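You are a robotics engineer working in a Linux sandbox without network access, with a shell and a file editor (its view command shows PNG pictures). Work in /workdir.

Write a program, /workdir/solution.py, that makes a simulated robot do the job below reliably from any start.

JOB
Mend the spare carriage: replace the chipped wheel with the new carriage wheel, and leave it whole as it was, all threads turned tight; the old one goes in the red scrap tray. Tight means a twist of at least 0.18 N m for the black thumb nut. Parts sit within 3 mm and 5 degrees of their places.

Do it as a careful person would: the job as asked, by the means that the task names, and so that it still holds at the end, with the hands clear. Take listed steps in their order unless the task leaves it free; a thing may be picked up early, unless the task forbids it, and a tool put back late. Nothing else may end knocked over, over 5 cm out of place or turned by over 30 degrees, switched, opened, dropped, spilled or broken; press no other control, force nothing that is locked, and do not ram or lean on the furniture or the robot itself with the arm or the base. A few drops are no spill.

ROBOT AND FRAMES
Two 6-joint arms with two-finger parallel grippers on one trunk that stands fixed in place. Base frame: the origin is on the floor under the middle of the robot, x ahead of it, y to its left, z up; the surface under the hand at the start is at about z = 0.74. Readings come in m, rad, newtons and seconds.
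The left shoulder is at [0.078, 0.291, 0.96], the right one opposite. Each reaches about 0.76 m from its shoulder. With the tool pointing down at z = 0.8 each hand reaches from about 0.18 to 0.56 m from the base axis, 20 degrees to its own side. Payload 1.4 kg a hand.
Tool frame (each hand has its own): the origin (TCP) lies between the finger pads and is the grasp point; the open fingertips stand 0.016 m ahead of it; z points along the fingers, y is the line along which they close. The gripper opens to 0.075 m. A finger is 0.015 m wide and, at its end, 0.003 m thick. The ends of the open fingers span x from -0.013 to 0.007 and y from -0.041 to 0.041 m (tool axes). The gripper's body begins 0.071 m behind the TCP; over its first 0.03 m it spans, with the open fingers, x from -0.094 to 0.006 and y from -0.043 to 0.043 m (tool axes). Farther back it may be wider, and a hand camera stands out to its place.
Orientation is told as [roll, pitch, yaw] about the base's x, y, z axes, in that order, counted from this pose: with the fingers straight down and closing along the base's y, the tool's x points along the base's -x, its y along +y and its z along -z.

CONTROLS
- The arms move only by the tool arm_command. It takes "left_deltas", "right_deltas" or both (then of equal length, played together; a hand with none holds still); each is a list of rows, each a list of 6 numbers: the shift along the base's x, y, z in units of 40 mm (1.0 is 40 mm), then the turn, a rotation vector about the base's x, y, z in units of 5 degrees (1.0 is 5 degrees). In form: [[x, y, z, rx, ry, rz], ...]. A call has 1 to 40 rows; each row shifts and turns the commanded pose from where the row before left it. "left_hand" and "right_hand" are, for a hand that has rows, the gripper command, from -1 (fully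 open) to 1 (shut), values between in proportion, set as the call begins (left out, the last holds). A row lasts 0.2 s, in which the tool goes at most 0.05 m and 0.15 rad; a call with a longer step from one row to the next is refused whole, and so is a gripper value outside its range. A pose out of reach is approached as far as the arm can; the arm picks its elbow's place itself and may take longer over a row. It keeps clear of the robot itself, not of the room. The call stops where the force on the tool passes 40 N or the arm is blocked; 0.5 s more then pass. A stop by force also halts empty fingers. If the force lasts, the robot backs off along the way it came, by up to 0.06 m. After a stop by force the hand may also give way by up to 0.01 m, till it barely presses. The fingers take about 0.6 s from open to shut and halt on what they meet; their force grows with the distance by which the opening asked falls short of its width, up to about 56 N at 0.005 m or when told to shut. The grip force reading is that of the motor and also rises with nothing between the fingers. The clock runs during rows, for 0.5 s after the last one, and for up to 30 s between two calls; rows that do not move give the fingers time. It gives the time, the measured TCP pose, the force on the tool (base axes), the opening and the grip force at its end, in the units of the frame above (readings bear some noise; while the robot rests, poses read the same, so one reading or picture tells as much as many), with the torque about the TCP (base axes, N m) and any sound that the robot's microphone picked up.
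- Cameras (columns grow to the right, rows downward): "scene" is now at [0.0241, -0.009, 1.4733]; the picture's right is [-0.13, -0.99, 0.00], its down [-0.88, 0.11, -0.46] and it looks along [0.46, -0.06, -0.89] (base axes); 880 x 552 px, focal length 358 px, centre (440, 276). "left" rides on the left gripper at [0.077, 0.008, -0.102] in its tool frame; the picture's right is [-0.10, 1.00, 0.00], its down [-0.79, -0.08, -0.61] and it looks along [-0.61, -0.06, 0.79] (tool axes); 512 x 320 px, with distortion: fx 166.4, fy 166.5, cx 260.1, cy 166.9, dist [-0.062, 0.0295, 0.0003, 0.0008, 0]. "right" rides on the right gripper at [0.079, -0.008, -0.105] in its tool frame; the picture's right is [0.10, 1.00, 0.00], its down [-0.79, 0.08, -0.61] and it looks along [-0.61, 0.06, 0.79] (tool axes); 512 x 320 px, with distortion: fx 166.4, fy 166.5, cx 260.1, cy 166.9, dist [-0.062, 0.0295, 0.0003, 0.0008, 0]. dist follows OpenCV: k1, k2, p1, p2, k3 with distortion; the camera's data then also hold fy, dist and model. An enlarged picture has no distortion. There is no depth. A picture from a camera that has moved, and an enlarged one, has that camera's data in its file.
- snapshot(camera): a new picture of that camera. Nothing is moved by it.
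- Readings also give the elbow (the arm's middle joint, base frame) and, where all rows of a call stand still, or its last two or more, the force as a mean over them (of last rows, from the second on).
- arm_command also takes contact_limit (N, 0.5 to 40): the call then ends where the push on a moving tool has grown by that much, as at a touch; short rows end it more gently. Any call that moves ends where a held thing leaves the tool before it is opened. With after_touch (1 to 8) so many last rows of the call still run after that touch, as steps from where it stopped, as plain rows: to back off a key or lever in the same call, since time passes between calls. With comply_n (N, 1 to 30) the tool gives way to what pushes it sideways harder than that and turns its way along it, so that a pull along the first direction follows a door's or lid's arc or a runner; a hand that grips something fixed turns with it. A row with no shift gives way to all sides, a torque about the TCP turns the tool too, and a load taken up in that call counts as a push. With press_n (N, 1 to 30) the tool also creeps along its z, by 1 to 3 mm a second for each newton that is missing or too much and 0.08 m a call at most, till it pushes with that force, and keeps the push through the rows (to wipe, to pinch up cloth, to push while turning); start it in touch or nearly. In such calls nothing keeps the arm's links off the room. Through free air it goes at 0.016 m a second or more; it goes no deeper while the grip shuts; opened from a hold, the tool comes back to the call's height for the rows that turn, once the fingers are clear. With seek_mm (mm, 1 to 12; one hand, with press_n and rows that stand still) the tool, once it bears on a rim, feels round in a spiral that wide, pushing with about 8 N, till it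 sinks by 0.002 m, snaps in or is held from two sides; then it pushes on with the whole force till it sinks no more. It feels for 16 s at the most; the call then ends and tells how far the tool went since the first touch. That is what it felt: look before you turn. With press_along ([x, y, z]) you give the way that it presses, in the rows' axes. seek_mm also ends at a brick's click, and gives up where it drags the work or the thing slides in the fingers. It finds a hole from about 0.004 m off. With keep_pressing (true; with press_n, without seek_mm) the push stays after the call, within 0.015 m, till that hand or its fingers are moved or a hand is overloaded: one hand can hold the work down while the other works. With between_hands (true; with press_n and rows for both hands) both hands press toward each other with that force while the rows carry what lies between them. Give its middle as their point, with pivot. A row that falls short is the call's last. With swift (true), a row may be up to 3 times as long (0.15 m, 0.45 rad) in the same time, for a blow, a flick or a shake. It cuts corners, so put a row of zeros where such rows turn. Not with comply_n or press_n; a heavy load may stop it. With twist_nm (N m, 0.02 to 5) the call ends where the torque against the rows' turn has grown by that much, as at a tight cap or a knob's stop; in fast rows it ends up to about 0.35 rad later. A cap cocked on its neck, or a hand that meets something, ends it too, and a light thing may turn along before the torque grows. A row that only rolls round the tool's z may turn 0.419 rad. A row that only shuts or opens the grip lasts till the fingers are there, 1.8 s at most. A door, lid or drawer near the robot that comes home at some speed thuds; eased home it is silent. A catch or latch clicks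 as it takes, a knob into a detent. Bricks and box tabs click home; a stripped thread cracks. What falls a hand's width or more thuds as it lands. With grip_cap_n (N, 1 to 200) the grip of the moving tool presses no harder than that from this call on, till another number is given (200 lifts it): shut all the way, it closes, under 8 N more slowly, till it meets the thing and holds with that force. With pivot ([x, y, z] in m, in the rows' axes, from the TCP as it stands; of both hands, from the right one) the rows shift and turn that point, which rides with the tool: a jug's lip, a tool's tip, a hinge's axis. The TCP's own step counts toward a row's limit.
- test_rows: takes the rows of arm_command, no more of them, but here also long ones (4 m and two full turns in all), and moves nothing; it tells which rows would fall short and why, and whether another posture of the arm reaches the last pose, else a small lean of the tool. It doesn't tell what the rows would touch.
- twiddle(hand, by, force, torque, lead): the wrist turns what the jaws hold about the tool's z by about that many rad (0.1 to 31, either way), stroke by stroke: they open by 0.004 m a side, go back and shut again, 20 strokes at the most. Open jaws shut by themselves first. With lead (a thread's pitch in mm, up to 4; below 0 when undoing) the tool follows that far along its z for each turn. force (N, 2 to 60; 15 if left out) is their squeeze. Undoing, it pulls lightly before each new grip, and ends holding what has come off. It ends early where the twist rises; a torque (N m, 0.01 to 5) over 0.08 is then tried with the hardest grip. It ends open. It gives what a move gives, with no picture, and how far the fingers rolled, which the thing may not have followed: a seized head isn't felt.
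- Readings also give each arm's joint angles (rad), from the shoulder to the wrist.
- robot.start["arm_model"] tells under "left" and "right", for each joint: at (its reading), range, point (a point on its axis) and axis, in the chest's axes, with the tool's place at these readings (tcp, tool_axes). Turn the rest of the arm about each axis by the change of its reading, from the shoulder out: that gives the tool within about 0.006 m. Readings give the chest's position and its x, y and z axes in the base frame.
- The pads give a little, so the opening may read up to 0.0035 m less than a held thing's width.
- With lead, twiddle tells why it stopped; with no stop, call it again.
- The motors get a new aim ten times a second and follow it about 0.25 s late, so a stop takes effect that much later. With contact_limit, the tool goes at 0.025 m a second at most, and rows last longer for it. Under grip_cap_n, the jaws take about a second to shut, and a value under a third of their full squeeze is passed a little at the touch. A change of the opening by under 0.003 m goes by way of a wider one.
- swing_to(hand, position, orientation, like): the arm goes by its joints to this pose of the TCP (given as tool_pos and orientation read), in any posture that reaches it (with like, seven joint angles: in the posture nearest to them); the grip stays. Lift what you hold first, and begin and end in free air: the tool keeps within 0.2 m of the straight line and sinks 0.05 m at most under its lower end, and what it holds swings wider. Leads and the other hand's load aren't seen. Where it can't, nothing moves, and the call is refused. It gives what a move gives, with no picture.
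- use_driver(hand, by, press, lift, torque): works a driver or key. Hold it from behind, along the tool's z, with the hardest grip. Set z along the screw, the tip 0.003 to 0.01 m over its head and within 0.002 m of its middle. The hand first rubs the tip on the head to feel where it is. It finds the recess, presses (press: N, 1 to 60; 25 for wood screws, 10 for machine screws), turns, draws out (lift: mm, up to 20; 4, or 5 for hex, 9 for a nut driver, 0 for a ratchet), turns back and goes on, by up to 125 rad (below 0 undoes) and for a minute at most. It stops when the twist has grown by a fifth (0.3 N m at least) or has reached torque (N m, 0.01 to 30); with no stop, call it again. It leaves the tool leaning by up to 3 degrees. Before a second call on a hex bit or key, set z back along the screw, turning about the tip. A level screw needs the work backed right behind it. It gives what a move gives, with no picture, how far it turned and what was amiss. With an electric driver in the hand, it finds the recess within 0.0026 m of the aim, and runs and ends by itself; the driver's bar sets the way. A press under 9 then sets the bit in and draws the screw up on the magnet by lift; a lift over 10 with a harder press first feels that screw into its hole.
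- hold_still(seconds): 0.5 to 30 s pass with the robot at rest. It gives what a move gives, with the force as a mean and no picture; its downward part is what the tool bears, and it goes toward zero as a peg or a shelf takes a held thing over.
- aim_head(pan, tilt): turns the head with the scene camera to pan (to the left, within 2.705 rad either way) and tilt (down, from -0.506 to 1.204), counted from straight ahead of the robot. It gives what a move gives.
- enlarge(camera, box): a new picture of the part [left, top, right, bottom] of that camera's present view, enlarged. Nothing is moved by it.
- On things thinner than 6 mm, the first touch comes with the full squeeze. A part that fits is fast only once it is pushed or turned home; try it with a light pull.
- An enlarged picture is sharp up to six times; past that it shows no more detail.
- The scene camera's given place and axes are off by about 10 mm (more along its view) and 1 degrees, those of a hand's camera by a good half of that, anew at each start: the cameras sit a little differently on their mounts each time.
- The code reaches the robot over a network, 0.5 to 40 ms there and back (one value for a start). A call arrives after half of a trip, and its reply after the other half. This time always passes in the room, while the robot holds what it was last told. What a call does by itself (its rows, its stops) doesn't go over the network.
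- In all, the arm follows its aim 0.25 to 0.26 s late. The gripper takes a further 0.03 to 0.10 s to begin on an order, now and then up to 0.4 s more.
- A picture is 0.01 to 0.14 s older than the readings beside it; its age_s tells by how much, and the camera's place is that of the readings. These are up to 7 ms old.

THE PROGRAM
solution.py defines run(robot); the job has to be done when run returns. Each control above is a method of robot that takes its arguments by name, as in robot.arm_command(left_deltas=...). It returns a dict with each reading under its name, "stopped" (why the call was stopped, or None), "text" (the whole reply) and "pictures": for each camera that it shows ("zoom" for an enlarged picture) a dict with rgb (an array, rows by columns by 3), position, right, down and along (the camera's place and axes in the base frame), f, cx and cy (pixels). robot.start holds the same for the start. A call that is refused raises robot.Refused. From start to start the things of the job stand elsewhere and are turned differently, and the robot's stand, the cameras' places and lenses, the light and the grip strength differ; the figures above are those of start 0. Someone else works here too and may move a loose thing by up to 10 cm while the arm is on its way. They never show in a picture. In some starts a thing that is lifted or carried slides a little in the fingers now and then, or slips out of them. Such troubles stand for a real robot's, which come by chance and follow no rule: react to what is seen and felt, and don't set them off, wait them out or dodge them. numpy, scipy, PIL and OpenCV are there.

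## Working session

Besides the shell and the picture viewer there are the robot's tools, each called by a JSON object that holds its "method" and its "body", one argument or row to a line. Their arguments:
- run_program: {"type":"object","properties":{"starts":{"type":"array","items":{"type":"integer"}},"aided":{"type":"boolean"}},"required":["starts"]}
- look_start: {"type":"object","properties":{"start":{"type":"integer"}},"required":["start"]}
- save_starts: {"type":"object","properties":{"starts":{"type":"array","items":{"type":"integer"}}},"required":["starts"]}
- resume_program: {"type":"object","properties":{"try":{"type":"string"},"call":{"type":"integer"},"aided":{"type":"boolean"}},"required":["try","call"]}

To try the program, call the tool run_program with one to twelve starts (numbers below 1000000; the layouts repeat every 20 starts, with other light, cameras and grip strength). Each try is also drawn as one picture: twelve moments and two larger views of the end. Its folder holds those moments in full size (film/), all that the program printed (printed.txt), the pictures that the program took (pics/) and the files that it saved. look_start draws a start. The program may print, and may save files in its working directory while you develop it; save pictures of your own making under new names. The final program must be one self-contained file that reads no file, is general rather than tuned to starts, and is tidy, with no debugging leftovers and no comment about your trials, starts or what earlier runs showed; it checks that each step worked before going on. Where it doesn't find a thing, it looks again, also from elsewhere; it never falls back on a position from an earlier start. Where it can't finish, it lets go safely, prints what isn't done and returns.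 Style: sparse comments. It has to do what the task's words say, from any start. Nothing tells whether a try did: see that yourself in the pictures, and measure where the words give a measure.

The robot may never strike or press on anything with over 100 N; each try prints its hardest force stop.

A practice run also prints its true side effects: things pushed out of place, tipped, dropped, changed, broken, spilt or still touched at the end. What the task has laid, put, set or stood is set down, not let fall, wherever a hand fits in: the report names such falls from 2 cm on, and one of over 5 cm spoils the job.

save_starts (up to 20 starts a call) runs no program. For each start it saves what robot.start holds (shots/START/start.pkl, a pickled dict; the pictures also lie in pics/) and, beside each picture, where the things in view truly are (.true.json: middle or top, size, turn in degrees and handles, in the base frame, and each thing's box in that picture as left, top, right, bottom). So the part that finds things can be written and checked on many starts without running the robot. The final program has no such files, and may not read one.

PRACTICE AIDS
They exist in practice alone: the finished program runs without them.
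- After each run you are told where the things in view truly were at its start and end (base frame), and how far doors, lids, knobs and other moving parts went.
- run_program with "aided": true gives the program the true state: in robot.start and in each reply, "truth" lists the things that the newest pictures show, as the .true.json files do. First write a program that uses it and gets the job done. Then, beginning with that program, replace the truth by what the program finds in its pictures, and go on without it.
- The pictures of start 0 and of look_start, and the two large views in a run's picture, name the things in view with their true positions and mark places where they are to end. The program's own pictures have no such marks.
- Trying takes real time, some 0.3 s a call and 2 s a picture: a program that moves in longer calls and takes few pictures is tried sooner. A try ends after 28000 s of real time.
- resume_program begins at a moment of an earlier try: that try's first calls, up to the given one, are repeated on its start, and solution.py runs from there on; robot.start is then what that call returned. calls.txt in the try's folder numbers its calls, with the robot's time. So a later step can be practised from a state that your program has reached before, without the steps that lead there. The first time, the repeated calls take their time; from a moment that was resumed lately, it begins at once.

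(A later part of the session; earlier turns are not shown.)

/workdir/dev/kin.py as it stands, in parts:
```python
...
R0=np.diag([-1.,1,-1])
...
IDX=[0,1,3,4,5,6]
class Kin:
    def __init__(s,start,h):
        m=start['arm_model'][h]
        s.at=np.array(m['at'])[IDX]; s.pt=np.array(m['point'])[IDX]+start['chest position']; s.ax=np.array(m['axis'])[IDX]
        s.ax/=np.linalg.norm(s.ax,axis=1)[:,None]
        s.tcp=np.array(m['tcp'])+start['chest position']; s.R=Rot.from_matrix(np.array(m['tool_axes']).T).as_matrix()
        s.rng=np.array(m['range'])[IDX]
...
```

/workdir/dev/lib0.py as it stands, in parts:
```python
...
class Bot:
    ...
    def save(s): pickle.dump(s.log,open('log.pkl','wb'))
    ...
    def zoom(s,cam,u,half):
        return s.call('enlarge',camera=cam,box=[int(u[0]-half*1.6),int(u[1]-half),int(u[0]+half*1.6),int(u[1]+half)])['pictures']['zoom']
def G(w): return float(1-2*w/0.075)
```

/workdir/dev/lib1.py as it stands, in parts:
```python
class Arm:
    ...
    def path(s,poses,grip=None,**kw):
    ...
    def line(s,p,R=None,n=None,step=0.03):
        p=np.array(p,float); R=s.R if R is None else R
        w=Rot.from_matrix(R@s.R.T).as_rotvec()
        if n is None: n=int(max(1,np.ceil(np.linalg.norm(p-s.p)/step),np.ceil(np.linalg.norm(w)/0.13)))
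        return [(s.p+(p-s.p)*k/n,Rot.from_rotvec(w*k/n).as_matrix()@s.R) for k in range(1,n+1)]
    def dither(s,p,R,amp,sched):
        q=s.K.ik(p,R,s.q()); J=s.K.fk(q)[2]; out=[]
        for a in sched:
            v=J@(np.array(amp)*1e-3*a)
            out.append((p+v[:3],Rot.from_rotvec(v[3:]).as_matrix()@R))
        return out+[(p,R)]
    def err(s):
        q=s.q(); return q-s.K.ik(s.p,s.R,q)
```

View /workdir/dev/t.png

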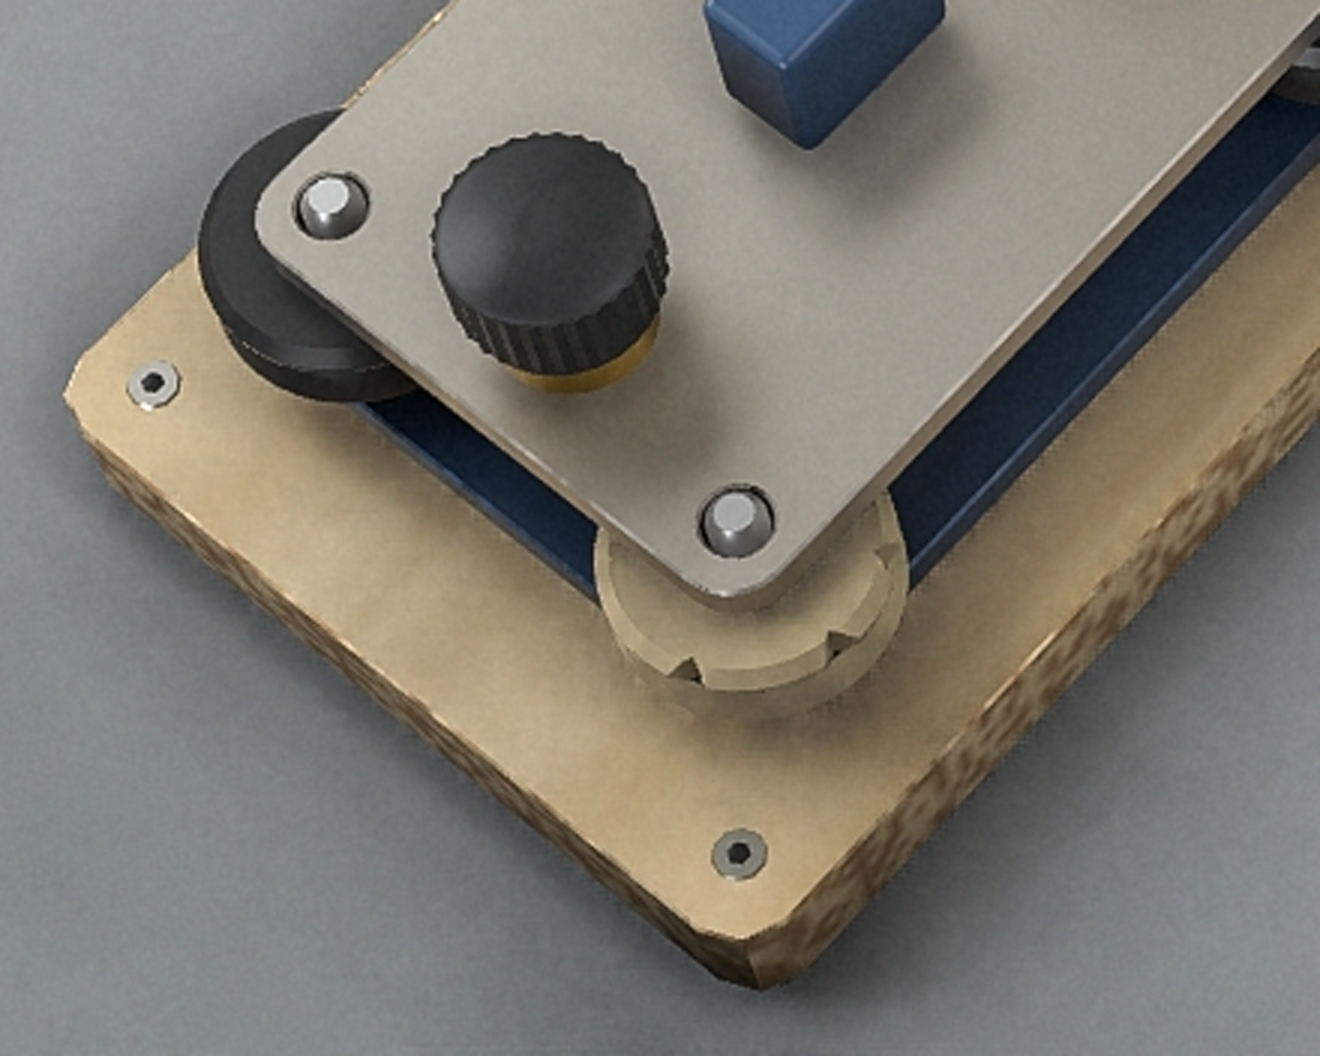

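```bash
cd /workdir; cat > dev/vis.py <<'E'
import numpy as np, cv2
from scipy.spatial.transform import Rotation as Rot
MM=1e-3
def pose(R=None,p=(0,0,0)):
    T=np.eye(4); T[:3,3]=p
    if R is not None: T[:3,:3]=R
    return T
def inv(T): return pose(T[:3,:3].T,-T[:3,:3].T@T[:3,3])
def apply(T,X): return np.asarray(X)@T[:3,:3].T+T[:3,3]
def turn(w): return Rot.from_rotvec(w).as_matrix()
def rotvec(R): return Rot.from_matrix(R).as_rotvec()
def step(v): return pose(turn(v[3:]),v[:3])
def unstep(T): return np.r_[T[:3,3],rotvec(T[:3,:3])]

class Solid:
    """Upright prism with rounded corners, in mm. edges: t(op), b(ottom), s(ides), o(utline of the top only)."""
    def __init__(s,x,y,hx,hy,r,z0,z1,edges='tbs',sign=0,hides=True,tag='',gap=None):
        s.edges,s.sign,s.hides,s.tag=edges,sign,hides,tag
        s.z=np.array([z0,z1])*MM
        P,N=[],[]
        na,nx,ny=gap or (int(np.clip(r*0.9,4,14)),int((hx-r)/1.5),int((hy-r)/1.5))
        s.gap=(na,nx,ny)
        for k,(sx,sy) in enumerate(((1,1),(-1,1),(-1,-1),(1,-1))):
            c=np.array([sx*(hx-r),sy*(hy-r)])
            for a in (k+(np.arange(na)+.5)/na)*np.pi/2:
                n=np.array([np.cos(a),np.sin(a)]);P.append(c+r*n);N.append(n)
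            a=(k+1)*np.pi/2;n=np.array([np.cos(a),np.sin(a)]).round()
            m,L=((nx,hx-r),(ny,hy-r))[k%2]
            for t in (np.arange(m)+.5)/max(m,1):
                P.append(c+r*n+np.array([-n[1],n[0]])*2*L*t);N.append(n)
        s.P=(np.array(P)+[x,y])*MM;s.N=np.array(N)
        keep=np.abs(s.N-np.roll(s.N,1,0)).sum(1)>1e-6
        s.planes=np.vstack([np.c_[s.N,0*s.N[:,0],(s.N*s.P).sum(1)][keep],[0,0,1,s.z[1]],[0,0,-1,-s.z[0]]])
    def samples(s,eye):
        face=((eye[:2]-s.P)*s.N).sum(1)
        up=np.array([0,0,1.])
        X,T=[],[]
        tan=np.c_[-s.N[:,1],s.N[:,0],0*face]
        rim=lambda z:np.c_[s.P,np.full(len(face),z)]
        m=np.full(len(face),'t' in s.edges)|(face<0)&('o' in s.edges)
        X.append(rim(s.z[1])[m]);T.append(tan[m])
        if 'b' in s.edges:
            m=face>0
            X.append(rim(s.z[0])[m]);T.append(tan[m])
        if 's' in s.edges:
            nxt=np.roll(face,-1);n=int((s.z[1]-s.z[0])/0.002+.3)
            for i in np.nonzero(face*nxt<0)[0]:
                p=s.P[i]+(s.P[(i+1)%len(face)]-s.P[i])*face[i]/(face[i]-nxt[i])
                X.append(np.c_[np.tile(p,(n,1)),s.z[0]+(s.z[1]-s.z[0])*(np.arange(n)+.5)/n]);T.append(np.tile(up*np.sign(face[i]),(n,1)))
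        return np.vstack(X),np.vstack(T)
    def covers(s,eye,X,grow=0.0006):
        num=s.planes[:,3]+grow-s.planes[:,:3]@eye
        den=(X-eye)@s.planes[:,:3].T+1e-12
        t=num/den
        enter=np.where(den<0,t,0).max(1);leave=np.where(den>0,t,9).min(1)
        return (enter<leave)&((1-enter)*np.linalg.norm(X-eye,axis=1)>0.0025)

def outline(model,eye):
    X,T,S,I=[],[],[],[]
    for k,a in enumerate(model):
        x,t=a.samples(eye);X.append(x);T.append(t);S.append(np.full(len(x),a.sign));I.append(np.full(len(x),k))
    X,T,S,I=np.vstack(X),np.vstack(T),np.concatenate(S),np.concatenate(I)
    ok=np.ones(len(X),bool)
    for k,a in enumerate(model):
        if a.hides: ok&=~a.covers(eye,X)|(I==k)
    return X[ok],T[ok],S[ok],I[ok]

class View:
    def __init__(s,pic):
        s.rgb=np.asarray(pic['rgb']);s.f=pic['f'];s.c=np.array([pic['cx'],pic['cy']])-0.5
        s.T=pose(Rot.from_matrix(np.c_[pic['right'],pic['down'],pic['along']]).as_matrix(),pic['position'])
        s.img=cv2.GaussianBlur(s.rgb.astype(np.float32),(0,0),0.8)
        s.size=np.array(s.rgb.shape[1::-1])
        s.mask=np.zeros(s.rgb.shape[:2],np.uint8)
    def pixel(s,Y): return s.c+s.f*Y[...,:2]/Y[...,2:]
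    def at(s,img,u):
        u=u.astype(np.float32)
        return cv2.remap(img,u[...,0],u[...,1],cv2.INTER_LINEAR,borderMode=cv2.BORDER_REPLICATE)
    def edges(s,model,T,margin=3):
        X,D,S,I=outline(model,inv(T)[:3,3])
        Y=apply(T,X);u=s.pixel(Y)
        d=s.pixel(apply(T,X+1e-4*D))-u;d/=np.linalg.norm(d,axis=1)[:,None]+1e-12
        n=np.c_[-d[:,1],d[:,0]]
        ok=(Y[:,2]>0.02)&(u>margin).all(1)&(u<s.size-1-margin).all(1)
        k=np.clip(u,0,s.size-1).astype(int)
        ok&=s.mask[k[:,1],k[:,0]]==0
        return X[ok],u[ok],n[ok],S[ok],I[ok]
    def search(s,u,n,S,reach):
        h=0.5;t=np.arange(-reach-1.5,reach+1.51,h)
        side=np.c_[-n[:,1],n[:,0]]
        prof=sum(s.at(s.img,(u+k*side)[:,None]+n[:,None]*t[:,None]) for k in (-1.2,0,1.2))/3
        g=prof[:,2:]-prof[:,:-2];t=t[1:-1]
        mag=np.sqrt((g**2).mean(2)+2*g.var(2))
        mag=np.where(S[:,None]*g.sum(2)<0,0,mag)
        a,b,c=mag[:,:-2],mag[:,1:-1],mag[:,2:];t=t[1:-1]
        score=np.where((b>=a)&(b>c),np.sqrt(b)*np.exp(-0.5*(t/reach)**2*1.5),0)
        k=score.argmax(1);i=np.arange(len(k));a,b,c=a[i,k],b[i,k],c[i,k]
        off=t[k]+h*np.clip(0.5*(a-c)/np.minimum(a-2*b+c,-1e-6),-1,1)
        return off,np.where(score[i,k]>0,b,0)
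    def jac(s,T,X,n):
        Y=apply(T,X)
        g=np.c_[n,-(n*Y[:,:2]).sum(1)/Y[:,2]]*s.f/Y[:,2:]@T[:3,:3]
        return np.c_[g,np.cross(X,g)]
    def refine(s,model,T,sigma,reaches=(8,6,4,3,2,2),prior=None):
        prior=T if prior is None else prior
        W=np.diag(1/np.array(sigma)**2);q=0;H=W
        for reach in reaches:
            X,u,n,S,I=s.edges(model,T)
            if len(X)<12: return T,0,W
            off,mag=s.search(u,n,S,reach)
            J=s.jac(T,X,n);v=np.zeros(6);e=unstep(inv(T)@prior)
            w0=np.clip((mag-1.5)/6,0,1)
            for c in (2*reach,reach,reach*0.6,max(1.2,reach*0.4)):
                w=w0*np.clip(1-((off-J@v)/c)**2,0,1)**2
                H=(J.T*w)@J+W
                v=np.linalg.solve(H,J.T@(w*off)+W@e)
            T=T@step(v)
            q=(w0*(np.abs(off-J@v)<1)).mean()
        return T,q,H
    def coarse(s,model,Ts,reach,keep=4,cell=3):
        if not hasattr(s,'chan'):
            L=np.log(cv2.GaussianBlur(s.img,(0,0),0.9)+15)
            gx,gy=(cv2.Sobel(L,-1,*d)/8 for d in ((1,0),(0,1)))
            s.chan=[]
            for a in np.arange(16)*np.pi/8:
                g=gx*np.cos(a)+gy*np.sin(a);o=gy*np.cos(a)-gx*np.sin(a)
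                m=np.clip((np.sqrt((g**2).mean(2))-1.5*np.sqrt((o**2).mean(2)))/0.04,0,1).astype(np.float32)
                s.chan.append([cv2.dilate(x,np.ones((5,5))) for x in (m,m*(g.sum(2)>0),m*(g.sum(2)<0))])
            s.chan=np.pad(np.array(s.chan),((0,0),(0,0),(1,1),(1,1)),constant_values=0.25)
        g=np.arange(-reach,reach+1,cell).astype(int);out=[]
        for T in Ts:
            X,u,n,S,I=s.edges(model,T,-reach)
            if len(X)<12: continue
            k=slice(None,None,len(X)//250+1);X,u,n,S=X[k],u[k].round().astype(int),n[k],S[k]
            b=(np.arctan2(n[:,1],n[:,0])/np.pi*8).round().astype(int)%16
            col=np.clip(u[:,:1]+g+1,0,s.size[0]+1);row=np.clip(u[:,1:]+g+1,0,s.size[1]+1)
            sc=s.chan[b[:,None,None],S[:,None,None],row[:,:,None],col[:,None,:]].mean(0)
            j,i=np.unravel_index(sc.argmax(),sc.shape)
            a=np.r_[u.mean(0)-s.c,s.f];c=a+[g[i],g[j],0]
            out.append((sc[j,i],pose(turn(np.cross(a,c)/np.linalg.norm(a)/np.linalg.norm(c)))@T))
        return sorted(out,key=lambda o:-o[0])[:keep]
    def draw(s,model,T,k=2,im=None):
        if im is None: im=cv2.resize(s.rgb,None,fx=k,fy=k,interpolation=cv2.INTER_CUBIC)
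        X,u,n,S,I=s.edges(model,T)
        if len(X)==0: return im
        off,mag=s.search(u,n,S,2)
        for p,o,m in zip(u,off,mag):
            cv2.circle(im,tuple((((p+.5)*k-.5)*16).round().astype(int)),14,(0,255,0) if abs(o)<1 and m>3 else (255,0,0),-1,cv2.LINE_AA,4)
        return im
E
cat > dev/io_.py <<'E'
import sys,glob,json,pickle,os
sys.path.insert(0,'/workdir/dev')
import numpy as np,cv2
from PIL import Image
def load(D,log='log.pkl'):
    L=pickle.load(open(D+'/'+log,'rb'))
    fs=sorted((f for f in glob.glob(D+'/pics/*.png') if not os.path.basename(f).startswith('000')),key=lambda f:int(os.path.basename(f).split('_')[0]))
    P=[l for l in L if l[1] in('enlarge','snapshot')]
    fs=fs[len(fs)-len(P):]
    out=[]
    for l,f in zip(P,fs):
        pic=dict(list(l[3]['pictures'].values())[0]);pic['rgb']=np.array(Image.open(f).convert('RGB'))
        out.append(dict(n=l[0],name=l[1],cam=l[2]['camera'],pic=pic,last=l[4],file=f,truth=l[3].get('truth')))
    return out
def start(D): return pickle.load(open(f"/workdir/shots/{int(D.split('start')[1].split('_')[0])%20}/start.pkl",'rb'))
def carr(D):
    s=int(D.split('start')[1].split('_')[0])%20
    c=[t for t in json.load(open(f'/workdir/shots/{s}/pics/000_scene.true.json'))['things'] if 'cover' in t['name']][0]['centre']
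    a=np.sqrt(.5);u,v=round((c[0]-c[1])*a,2),round((c[0]+c[1])*a,2)
    T=np.eye(4);T[:2,:2]=[[a,a],[-a,a]];T[:3,3]=[(u+v)*a,(v-u)*a,0.74];return T
def tile(ims,cols,out='/workdir/dev/t.png'):
    h=max(i.shape[0] for i in ims);w=max(i.shape[1] for i in ims)
    M=np.zeros((h*((len(ims)+cols-1)//cols),w*cols,3),np.uint8)
    for k,i in enumerate(ims): M[k//cols*h:k//cols*h+i.shape[0],k%cols*w:k%cols*w+i.shape[1]]=i
    Image.fromarray(M).save(out)
E
cat > dev/geo.py <<'E'
from vis import *
G0=dict(wx=95,wy=65,wz=18,sx=84,sy=54,sz=18,sr=3.7,si=1.6,bx=70,by=47,bz=24,px=68,py=45,pz=53,pb=47,hr=5,wr=19.5,w0=33,w1=45,nr=13.8,n0=62,n1=78,gx=14,gy=8,gz=77,cr=11)
def model(g,gaps=None):
    from types import SimpleNamespace as NS
    g=NS(**g);A=[]
    add=lambda *a,**k:A.append(Solid(*a,**k,gap=gaps[len(A)] if gaps else None))
    add(0,0,g.wx,g.wy,8,0,g.wz,'t',tag='wood')
    add(0,0,g.bx,g.by,8,g.wz,g.bz,'ob',1,tag='blue')
    add(0,0,g.px,g.py,8,g.pb,g.pz,'ob',tag='plate')
    add(0,0,g.gx,g.gy,2,g.pz,g.gz,'obs',tag='grip')
    for a in (-1,1):
        add(a*50,0,g.nr,g.nr,g.nr,g.n0,g.n1,'obs',1,tag='nut')
        add(a*50,0,g.cr,g.cr,g.cr,g.pz,62,'bs',tag='collar')
        for b in (-1,1):
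            add(a*g.sx,b*g.sy,g.sr,g.sr,g.sr,g.sz,g.sz,'t',0,False,tag='screw')
            add(a*g.sx,b*g.sy,g.si,g.si,g.si,g.sz,g.sz,'t',1,False,tag='socket')
            add(a*58,b*36,g.hr,g.hr,g.hr,g.pz,g.pz,'t',1,False,tag='hole')
            add(a*58,b*36,g.wr,g.wr,g.wr,g.w0,g.w1,'ob' if (a,b)!=(-1,-1) else '',1,tag='wheel')
    return A
E
cat > dev/a4.py <<'E'
from io_ import *
from geo import *
from kin import Kin,IDX
import time
M=model(G0);ims=[];res=[]
for D in sorted(glob.glob('runs/006_*')):
    C=carr(D)
    for e in load(D):
        t0=time.time()
        v=View(e['pic']);T0=inv(v.T)@C
        Ts=[]
        for a in (-.06,0,.06):
            for k in (.92,.96,1,1.04,1.08):
                T=T0@step(np.array([0,0,0,0,0,a]));T[:3,3]*=k;Ts.append(T)
        best=max((v.refine(M,T,[.02]*3+[.1]*3)+(sc,) for sc,T in v.coarse(M,Ts,60)),key=lambda r:r[1])
        T=best[0];Tc=C@inv(T)
        print(D,e['n'],round(best[3],2),round(best[1],2),'cam err',((Tc[:3,3]-v.T[:3,3])*1000).round(1),np.degrees(rotvec(Tc[:3,:3]@v.T[:3,:3].T)).round(2),round(time.time()-t0,2))
        ims.append(v.draw(M,T));res.append((D,e['n'],T,best[1]))
pickle.dump(res,open('dev/poses.pkl','wb'))
tile([ims[i] for i in (0,17,29,34)],2)
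E
python3 dev/a4.py
```

```text
runs/006_start0 3 0.75 0.8 cam err [ 0.3  9.9 19.8] [ 4.86  1.43 -3.76] 0.68
runs/006_start0 6 0.6 0.87 cam err [ 0.7 10.  18.4] [ 4.9   1.34 -3.99] 0.56
runs/006_start0 9 0.63 0.93 cam err [-4.2 12.5 12.7] [ 5.37  1.52 -3.94] 0.53
runs/006_start0 12 0.76 0.85 cam err [-6.6  1.7 12.4] [ 4.55  0.91 -4.29] 0.54
runs/006_start0 15 0.76 0.92 cam err [-6.3  0.9 14. ] [ 4.04  1.05 -4.35] 0.54
runs/006_start0 18 0.78 0.79 cam err [12.3 12.2 18.2] [ 4.91  1.34 -3.83] 0.55
runs/006_start0 21 0.61 0.91 cam err [14.8  8.4 20.4] [ 4.8   0.69 -4.13] 0.55
runs/006_start0 24 0.68 0.88 cam err [14.1  8.2 20.4] [ 4.59  0.81 -4.37] 0.54
runs/006_start0 27 0.81 0.84 cam err [-8.9 -6.   7.1] [ 4.76  0.96 -4.16] 0.54
runs/006_start0 30 0.75 0.8 cam err [-9.7 -4.3  4.5] [ 5.19  1.07 -3.78] 0.55
runs/006_start0 33 0.63 0.91 cam err [ 1.2 10.3 17.6] [ 4.44  0.91 -3.89] 0.53
runs/006_start0 36 0.58 0.88 cam err [ 2.8  9.2 18.6] [ 4.61  0.93 -4.32] 0.55
runs/006_start0 39 0.67 0.84 cam err [ 2.2  9.1 18.5] [ 4.33  1.19 -4.17] 0.53
runs/006_start2 3 0.71 0.77 cam err [-4.   5.4 -0.8] [-0.86  1.08  2.62] 0.54
runs/006_start2 6 0.79 0.81 cam err [-4.1  3.9 -1.4] [-0.61  1.16  2.31] 0.57
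runs/006_start2 9 0.74 0.86 cam err [-2.8  5.5 -1.3] [-0.73  0.94  2.67] 0.57
runs/006_start2 12 0.88 0.72 cam err [-3.6  0.4 -1. ] [-0.99  0.78  2.3 ] 0.54
runs/006_start2 15 0.8 0.84 cam err [-4.9  0.6 -0.6] [-1.26  0.43  2.23] 0.49
runs/006_start2 18 0.87 0.66 cam err [-1.6  9.1 -2.8] [0.03 1.44 2.55] 0.46
runs/006_start2 21 0.75 0.82 cam err [-1.4  7.7 -2.4] [0.14 0.98 2.56] 0.43
runs/006_start2 24 0.73 0.75 cam err [-1.4  7.4 -2.2] [0.32 1.06 2.53] 0.5
runs/006_start2 27 0.81 0.76 cam err [-1.5 -1.7  0.3] [-1.11  0.56  2.24] 0.46
runs/006_start2 30 0.78 0.72 cam err [-1.8 -1.1 -0.2] [-1.43  0.59  1.98] 0.44
runs/006_start2 33 0.89 0.84 cam err [-3.5  5.1 -1. ] [-0.53  1.21  2.63] 0.45
runs/006_start2 36 0.71 0.79 cam err [-4.2  4.1 -1.7] [-0.43  1.2   2.27] 0.44
runs/006_start2 39 0.76 0.8 cam err [-4.2  4.3 -0.8] [-0.53  1.4   2.29] 0.45
runs/006_start5 3 0.8 0.8 cam err [-1.6 -1.6  4.6] [ 2.19 -1.34 -0.51] 0.46
runs/006_start5 6 0.77 0.84 cam err [-4.4 -1.9  3.2] [ 2.23 -1.56 -0.8 ] 0.44
runs/006_start5 9 0.78 0.85 cam err [-2.4  0.3  3. ] [ 2.19 -1.47 -0.6 ] 0.45
runs/006_start5 12 0.84 0.76 cam err [-2.3 -3.9  0.7] [ 2.65 -1.06 -0.6 ] 0.45
runs/006_start5 15 0.75 0.78 cam err [-2.1 -3.9  1.5] [ 2.69 -0.99 -0.44] 0.47
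runs/006_start5 18 0.87 0.72 cam err [0.8 1.9 7.1] [ 2.14 -1.55 -0.41] 0.44
runs/006_start5 21 0.81 0.85 cam err [ 0.5 -0.5  5.9] [ 1.85 -1.86 -0.88] 0.44
runs/006_start5 24 0.69 0.81 cam err [ 1.1 -0.8  6.6] [ 1.85 -1.96 -0.91] 0.44
runs/006_start5 27 0.74 0.8 cam err [-1.7 -5.6 -0.9] [ 2.78 -0.75 -0.35] 0.46
runs/006_start5 30 0.73 0.75 cam err [-1.5 -4.2 -0.8] [ 2.6  -0.79 -0.06] 0.49
runs/006_start5 33 0.81 0.86 cam err [-1.4 -0.3  4.2] [ 2.28 -1.61 -0.46] 0.44
runs/006_start5 36 0.73 0.76 cam err [-1.2 -0.9  3.7] [ 2.4  -1.47 -0.67] 0.44
runs/006_start5 39 0.81 0.83 cam err [-1.9 -1.9  4.2] [ 2.47 -1.36 -0.67] 0.45
```

View /workdir/dev/t.png

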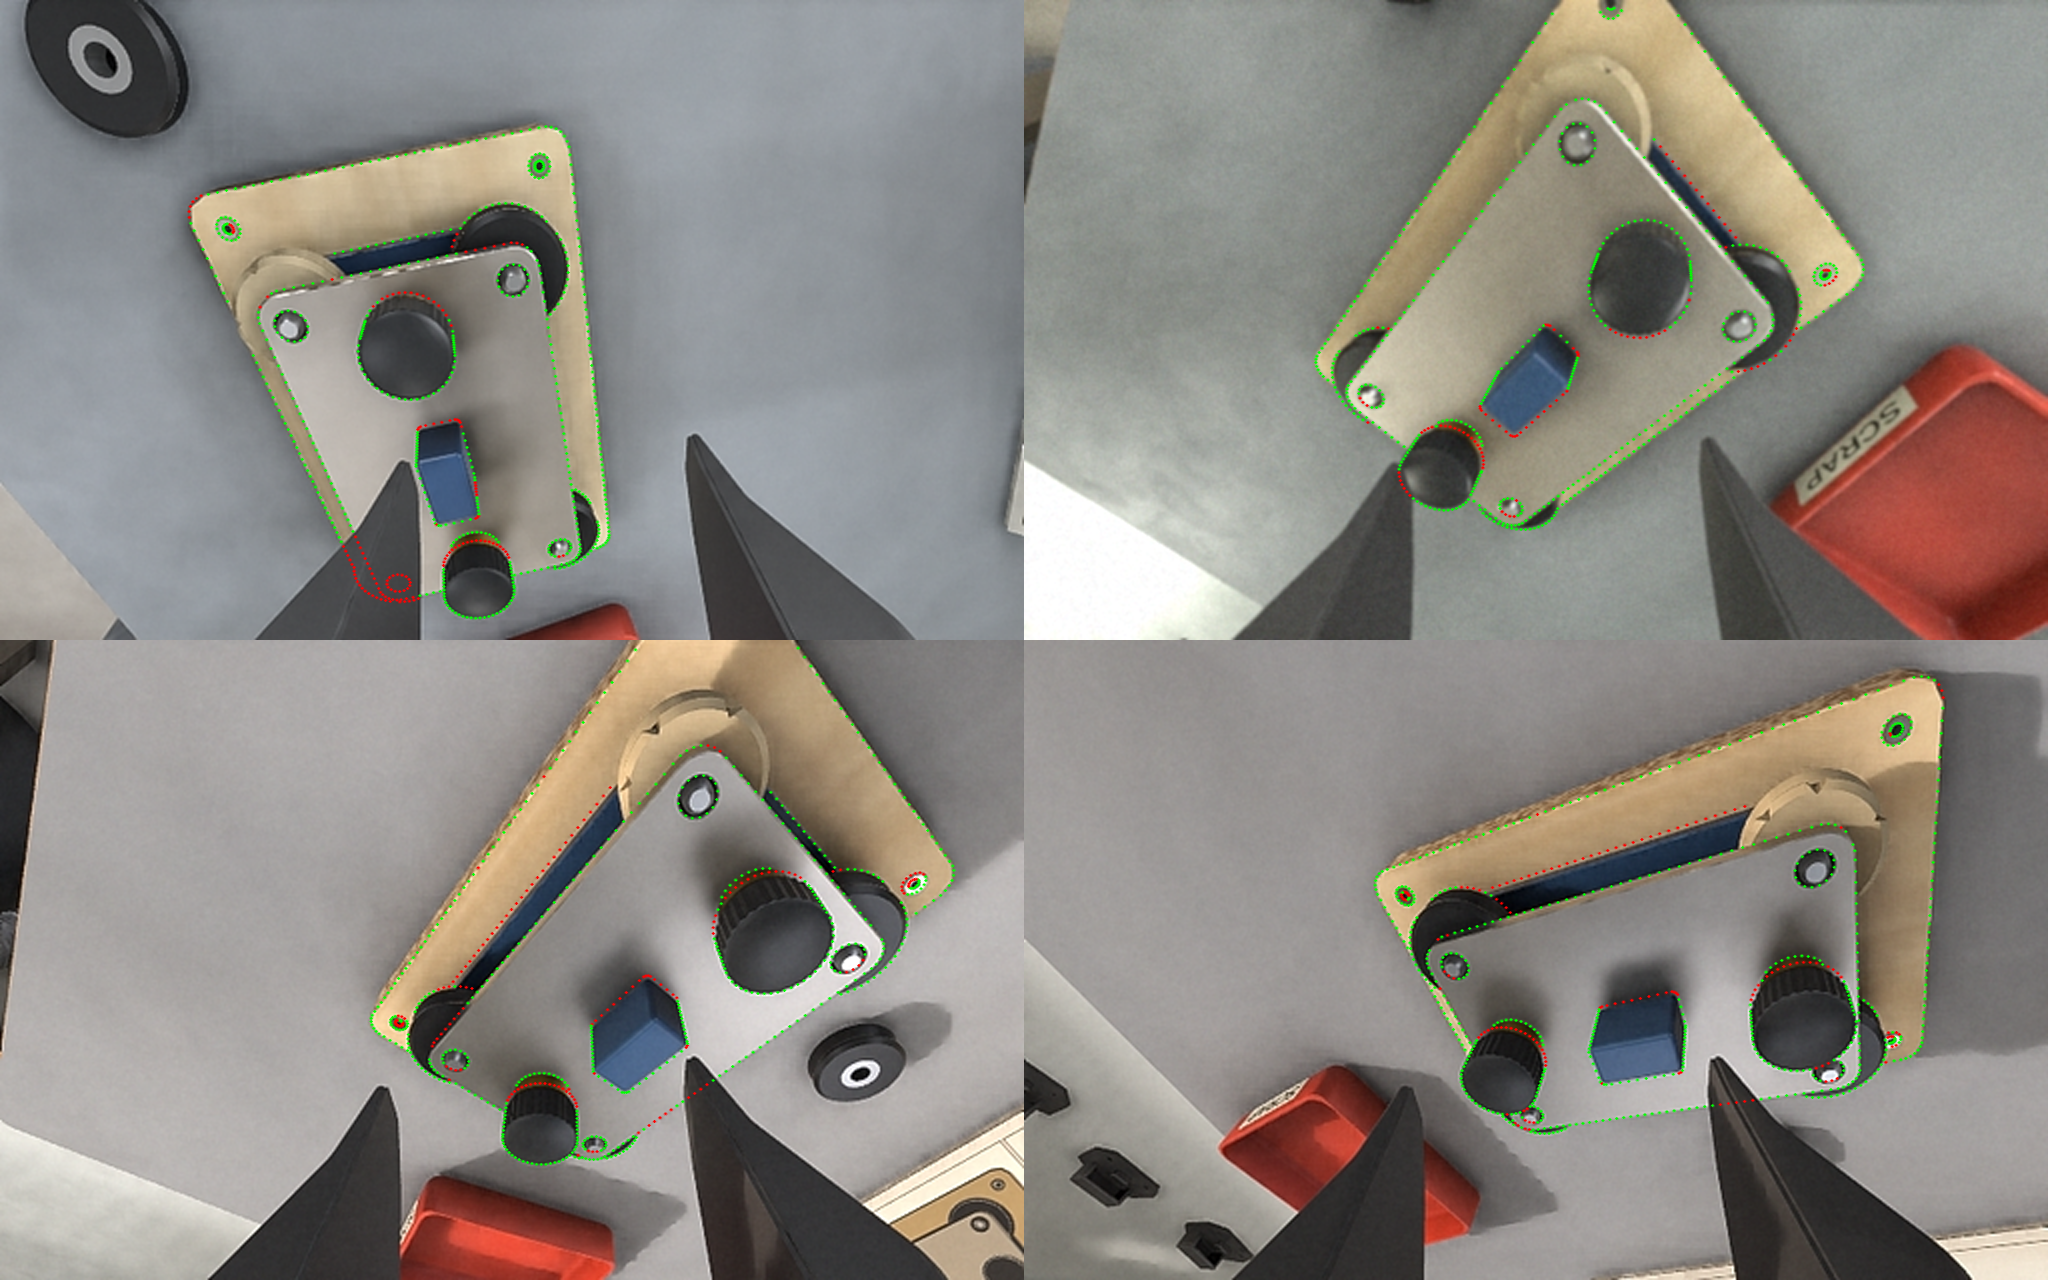

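```bash
cd /workdir; cat > dev/ba.py <<'E'
from io_ import *
from vis import *
def all_samples(M,eye): return np.vstack([a.samples(eye)[0] for a in M])
def bundle(model,g,views,free,reaches=(5,4,3,2,2,2,2),sig=2.0,psig=(.02,.02,.02,.1,.1,.1)):
    g=dict(g);g0=dict(g)
    for reach in reaches:
        M=model(g);gaps=[a.gap for a in M]
        Ms=[model({**g,k:g[k]+1e-3},gaps) for k in free]
        A=np.eye(len(free))/sig**2;b=np.array([g0[k]-g[k] for k in free])/sig**2;rs=[]
        for e in views:
            v=e['v'];T,q,H=v.refine(M,e['T'],psig,(reach,));e['T']=T;e['q']=q
            X,u,n,S,I=v.edges(M,T)
            if len(X)<12: continue
            off,mag=v.search(u,n,S,reach)
            w=np.clip((mag-1.5)/6,0,1)*np.clip(1-(off/reach)**2,0,1)**2
            J=v.jac(T,X,n);eye=inv(T)[:3,3]
            from scipy.spatial import cKDTree
            Jg=[]
            for Mk in Ms:
                Y=all_samples(Mk,eye);d,i=cKDTree(Y).query(X)
                Jg.append(((Y[i]-X)*J[:,:3]).sum(1)/1e-3*(d<1e-5))
            Jg=np.array(Jg).T
            Hp=np.linalg.inv((J.T*w)@J+np.diag(1/np.array(psig)**2));B=(Jg.T*w)@J
            A+=(Jg.T*w)@Jg-B@Hp@B.T;b+=Jg.T@(w*off)-B@Hp@(J.T@(w*off));rs.append(np.sqrt((w*off**2).sum()/w.sum()))
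        d=np.linalg.solve(A,b)
        for k,x in zip(free,d): g[k]+=x*1.3
        print(reach,np.mean(rs).round(3),np.mean([e['q'] for e in views]).round(3))
    print({k:round(float(g[k]),2) for k in free})
    return g
E
cat > dev/a5.py <<'E'
from ba import *
from geo import *
res={(D,n):T for D,n,T,q in pickle.load(open('dev/poses.pkl','rb'))}
V=[dict(v=View(e['pic']),T=res[D,e['n']]) for D in sorted(glob.glob('runs/006_*')) for e in load(D)]
g=dict(G0,by=45,bx=68)
bundle(model,g,V,[k for k in g if k!='pz'],(4,3,2,2,2,2,2,2))
E
python3 dev/a5.py
cat > dev/e4.py <<'E'
def run(robot):
    b=Bot(robot); s=robot.start
    T={t['name']:t for t in s['truth']}
    c=np.array(T['carriage cover plate']['centre'])
    rng=np.random.default_rng(1)
    AR={h:Arm(b,h) for h in ('left','right')}
    def park(A):
        sg=1 if A.h=='left' else -1
        A.path(A.line([0.25,sg*.42,1.0],R0))
    def Rt(yaw,lean,roll=0): return Rot.from_euler('xyz',[roll,-lean,yaw],degrees=True).as_matrix()@R0
    def alt(a,bb,n): return np.linspace(a,bb,n)*(-1)**np.arange(n)
    amp=[10,36,-30,18,10,15]
    designs=[('none',[]),('a8',alt(1,.25,8)),('a6big',alt(1.5,.3,6)),('slow',np.repeat(alt(1,.3,6),2)),('a8big',alt(2,.3,8))]
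    park(AR['right'])
    for h in ('left','right'):
        A=AR[h];base=A.K.pt[0]
        az=np.degrees(np.arctan2(c[1]-base[1],c[0]-base[0]));e=np.array([np.cos(np.radians(az)),np.sin(np.radians(az)),0]);sd=np.array([-e[1],e[0],0])
        plan=[(-.1,0,.9,0,20),(-.03,0,.86,0,28),(-.05,0.03,.86,40,25),(-.05,-.03,.86,-40,25),(-.15,0,.82,0,15),(-.12,.12,.82,-30,20),(-.12,-.12,.82,30,20),(-.06,0,.86,0,35),(-.08,0,.86,60,15),(-.08,0,.86,-60,15)]
        for k,(r,t,z,yaw,lean) in enumerate(plan):
            if h=='right': 
                r-=0.03
                if k>6: break
            p=c+r*e+t*sd;p[2]=z+0.02;R=Rt(az+yaw,lean)
            name,sch=designs[k%5]
            rr=A.path(A.line(p,R)+A.dither(p,R,amp,sch))
            print(b.n,name,'err',(A.err()*1000).round(0),((b.pose(h)[0]-p)*1000).round(1),'reach' in rr['text'],file=open('out.txt','a'))
            b.zoom(h,(255,128),90)
        A.path(A.line([0.33,0.27,.87] if h=='left' else [.3,.03,.87],Rt(-20 if h=='left' else 80,10)))
        for w in (0.075,0.04,0.012):
            A.path([(A.p,A.R)]*3,grip=G(w))
            b.zoom(h,(260,190),55)
        if h=='left': b.zoom(h,(262,165),27)
        park(A)
    b.save()
E
cat dev/lib0.py dev/kin.py dev/lib1.py dev/e4.py > solution.py
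```

```text
4 0.649 0.808
3 0.419 0.904
2 0.337 0.913
2 0.332 0.914
2 0.331 0.914
2 0.332 0.914
2 0.331 0.913
2 0.332 0.914
{'wx': 94.87, 'wy': 65.02, 'wz': 17.56, 'sx': 83.92, 'sy': 53.98, 'sz': 18.56, 'sr': 3.52, 'si': 1.27, 'bx': 69.56, 'by': 45.69, 'bz': 25.38, 'px': 67.88, 'py': 44.83, 'pb': 46.27, 'hr': 5.13, 'wr': 19.3, 'w0': 33.96, 'w1': 44.13, 'nr': 13.78, 'n0': 64.27, 'n1': 77.38, 'gx': 13.69, 'gy': 7.76, 'gz': 75.78, 'cr': 10.84}
```

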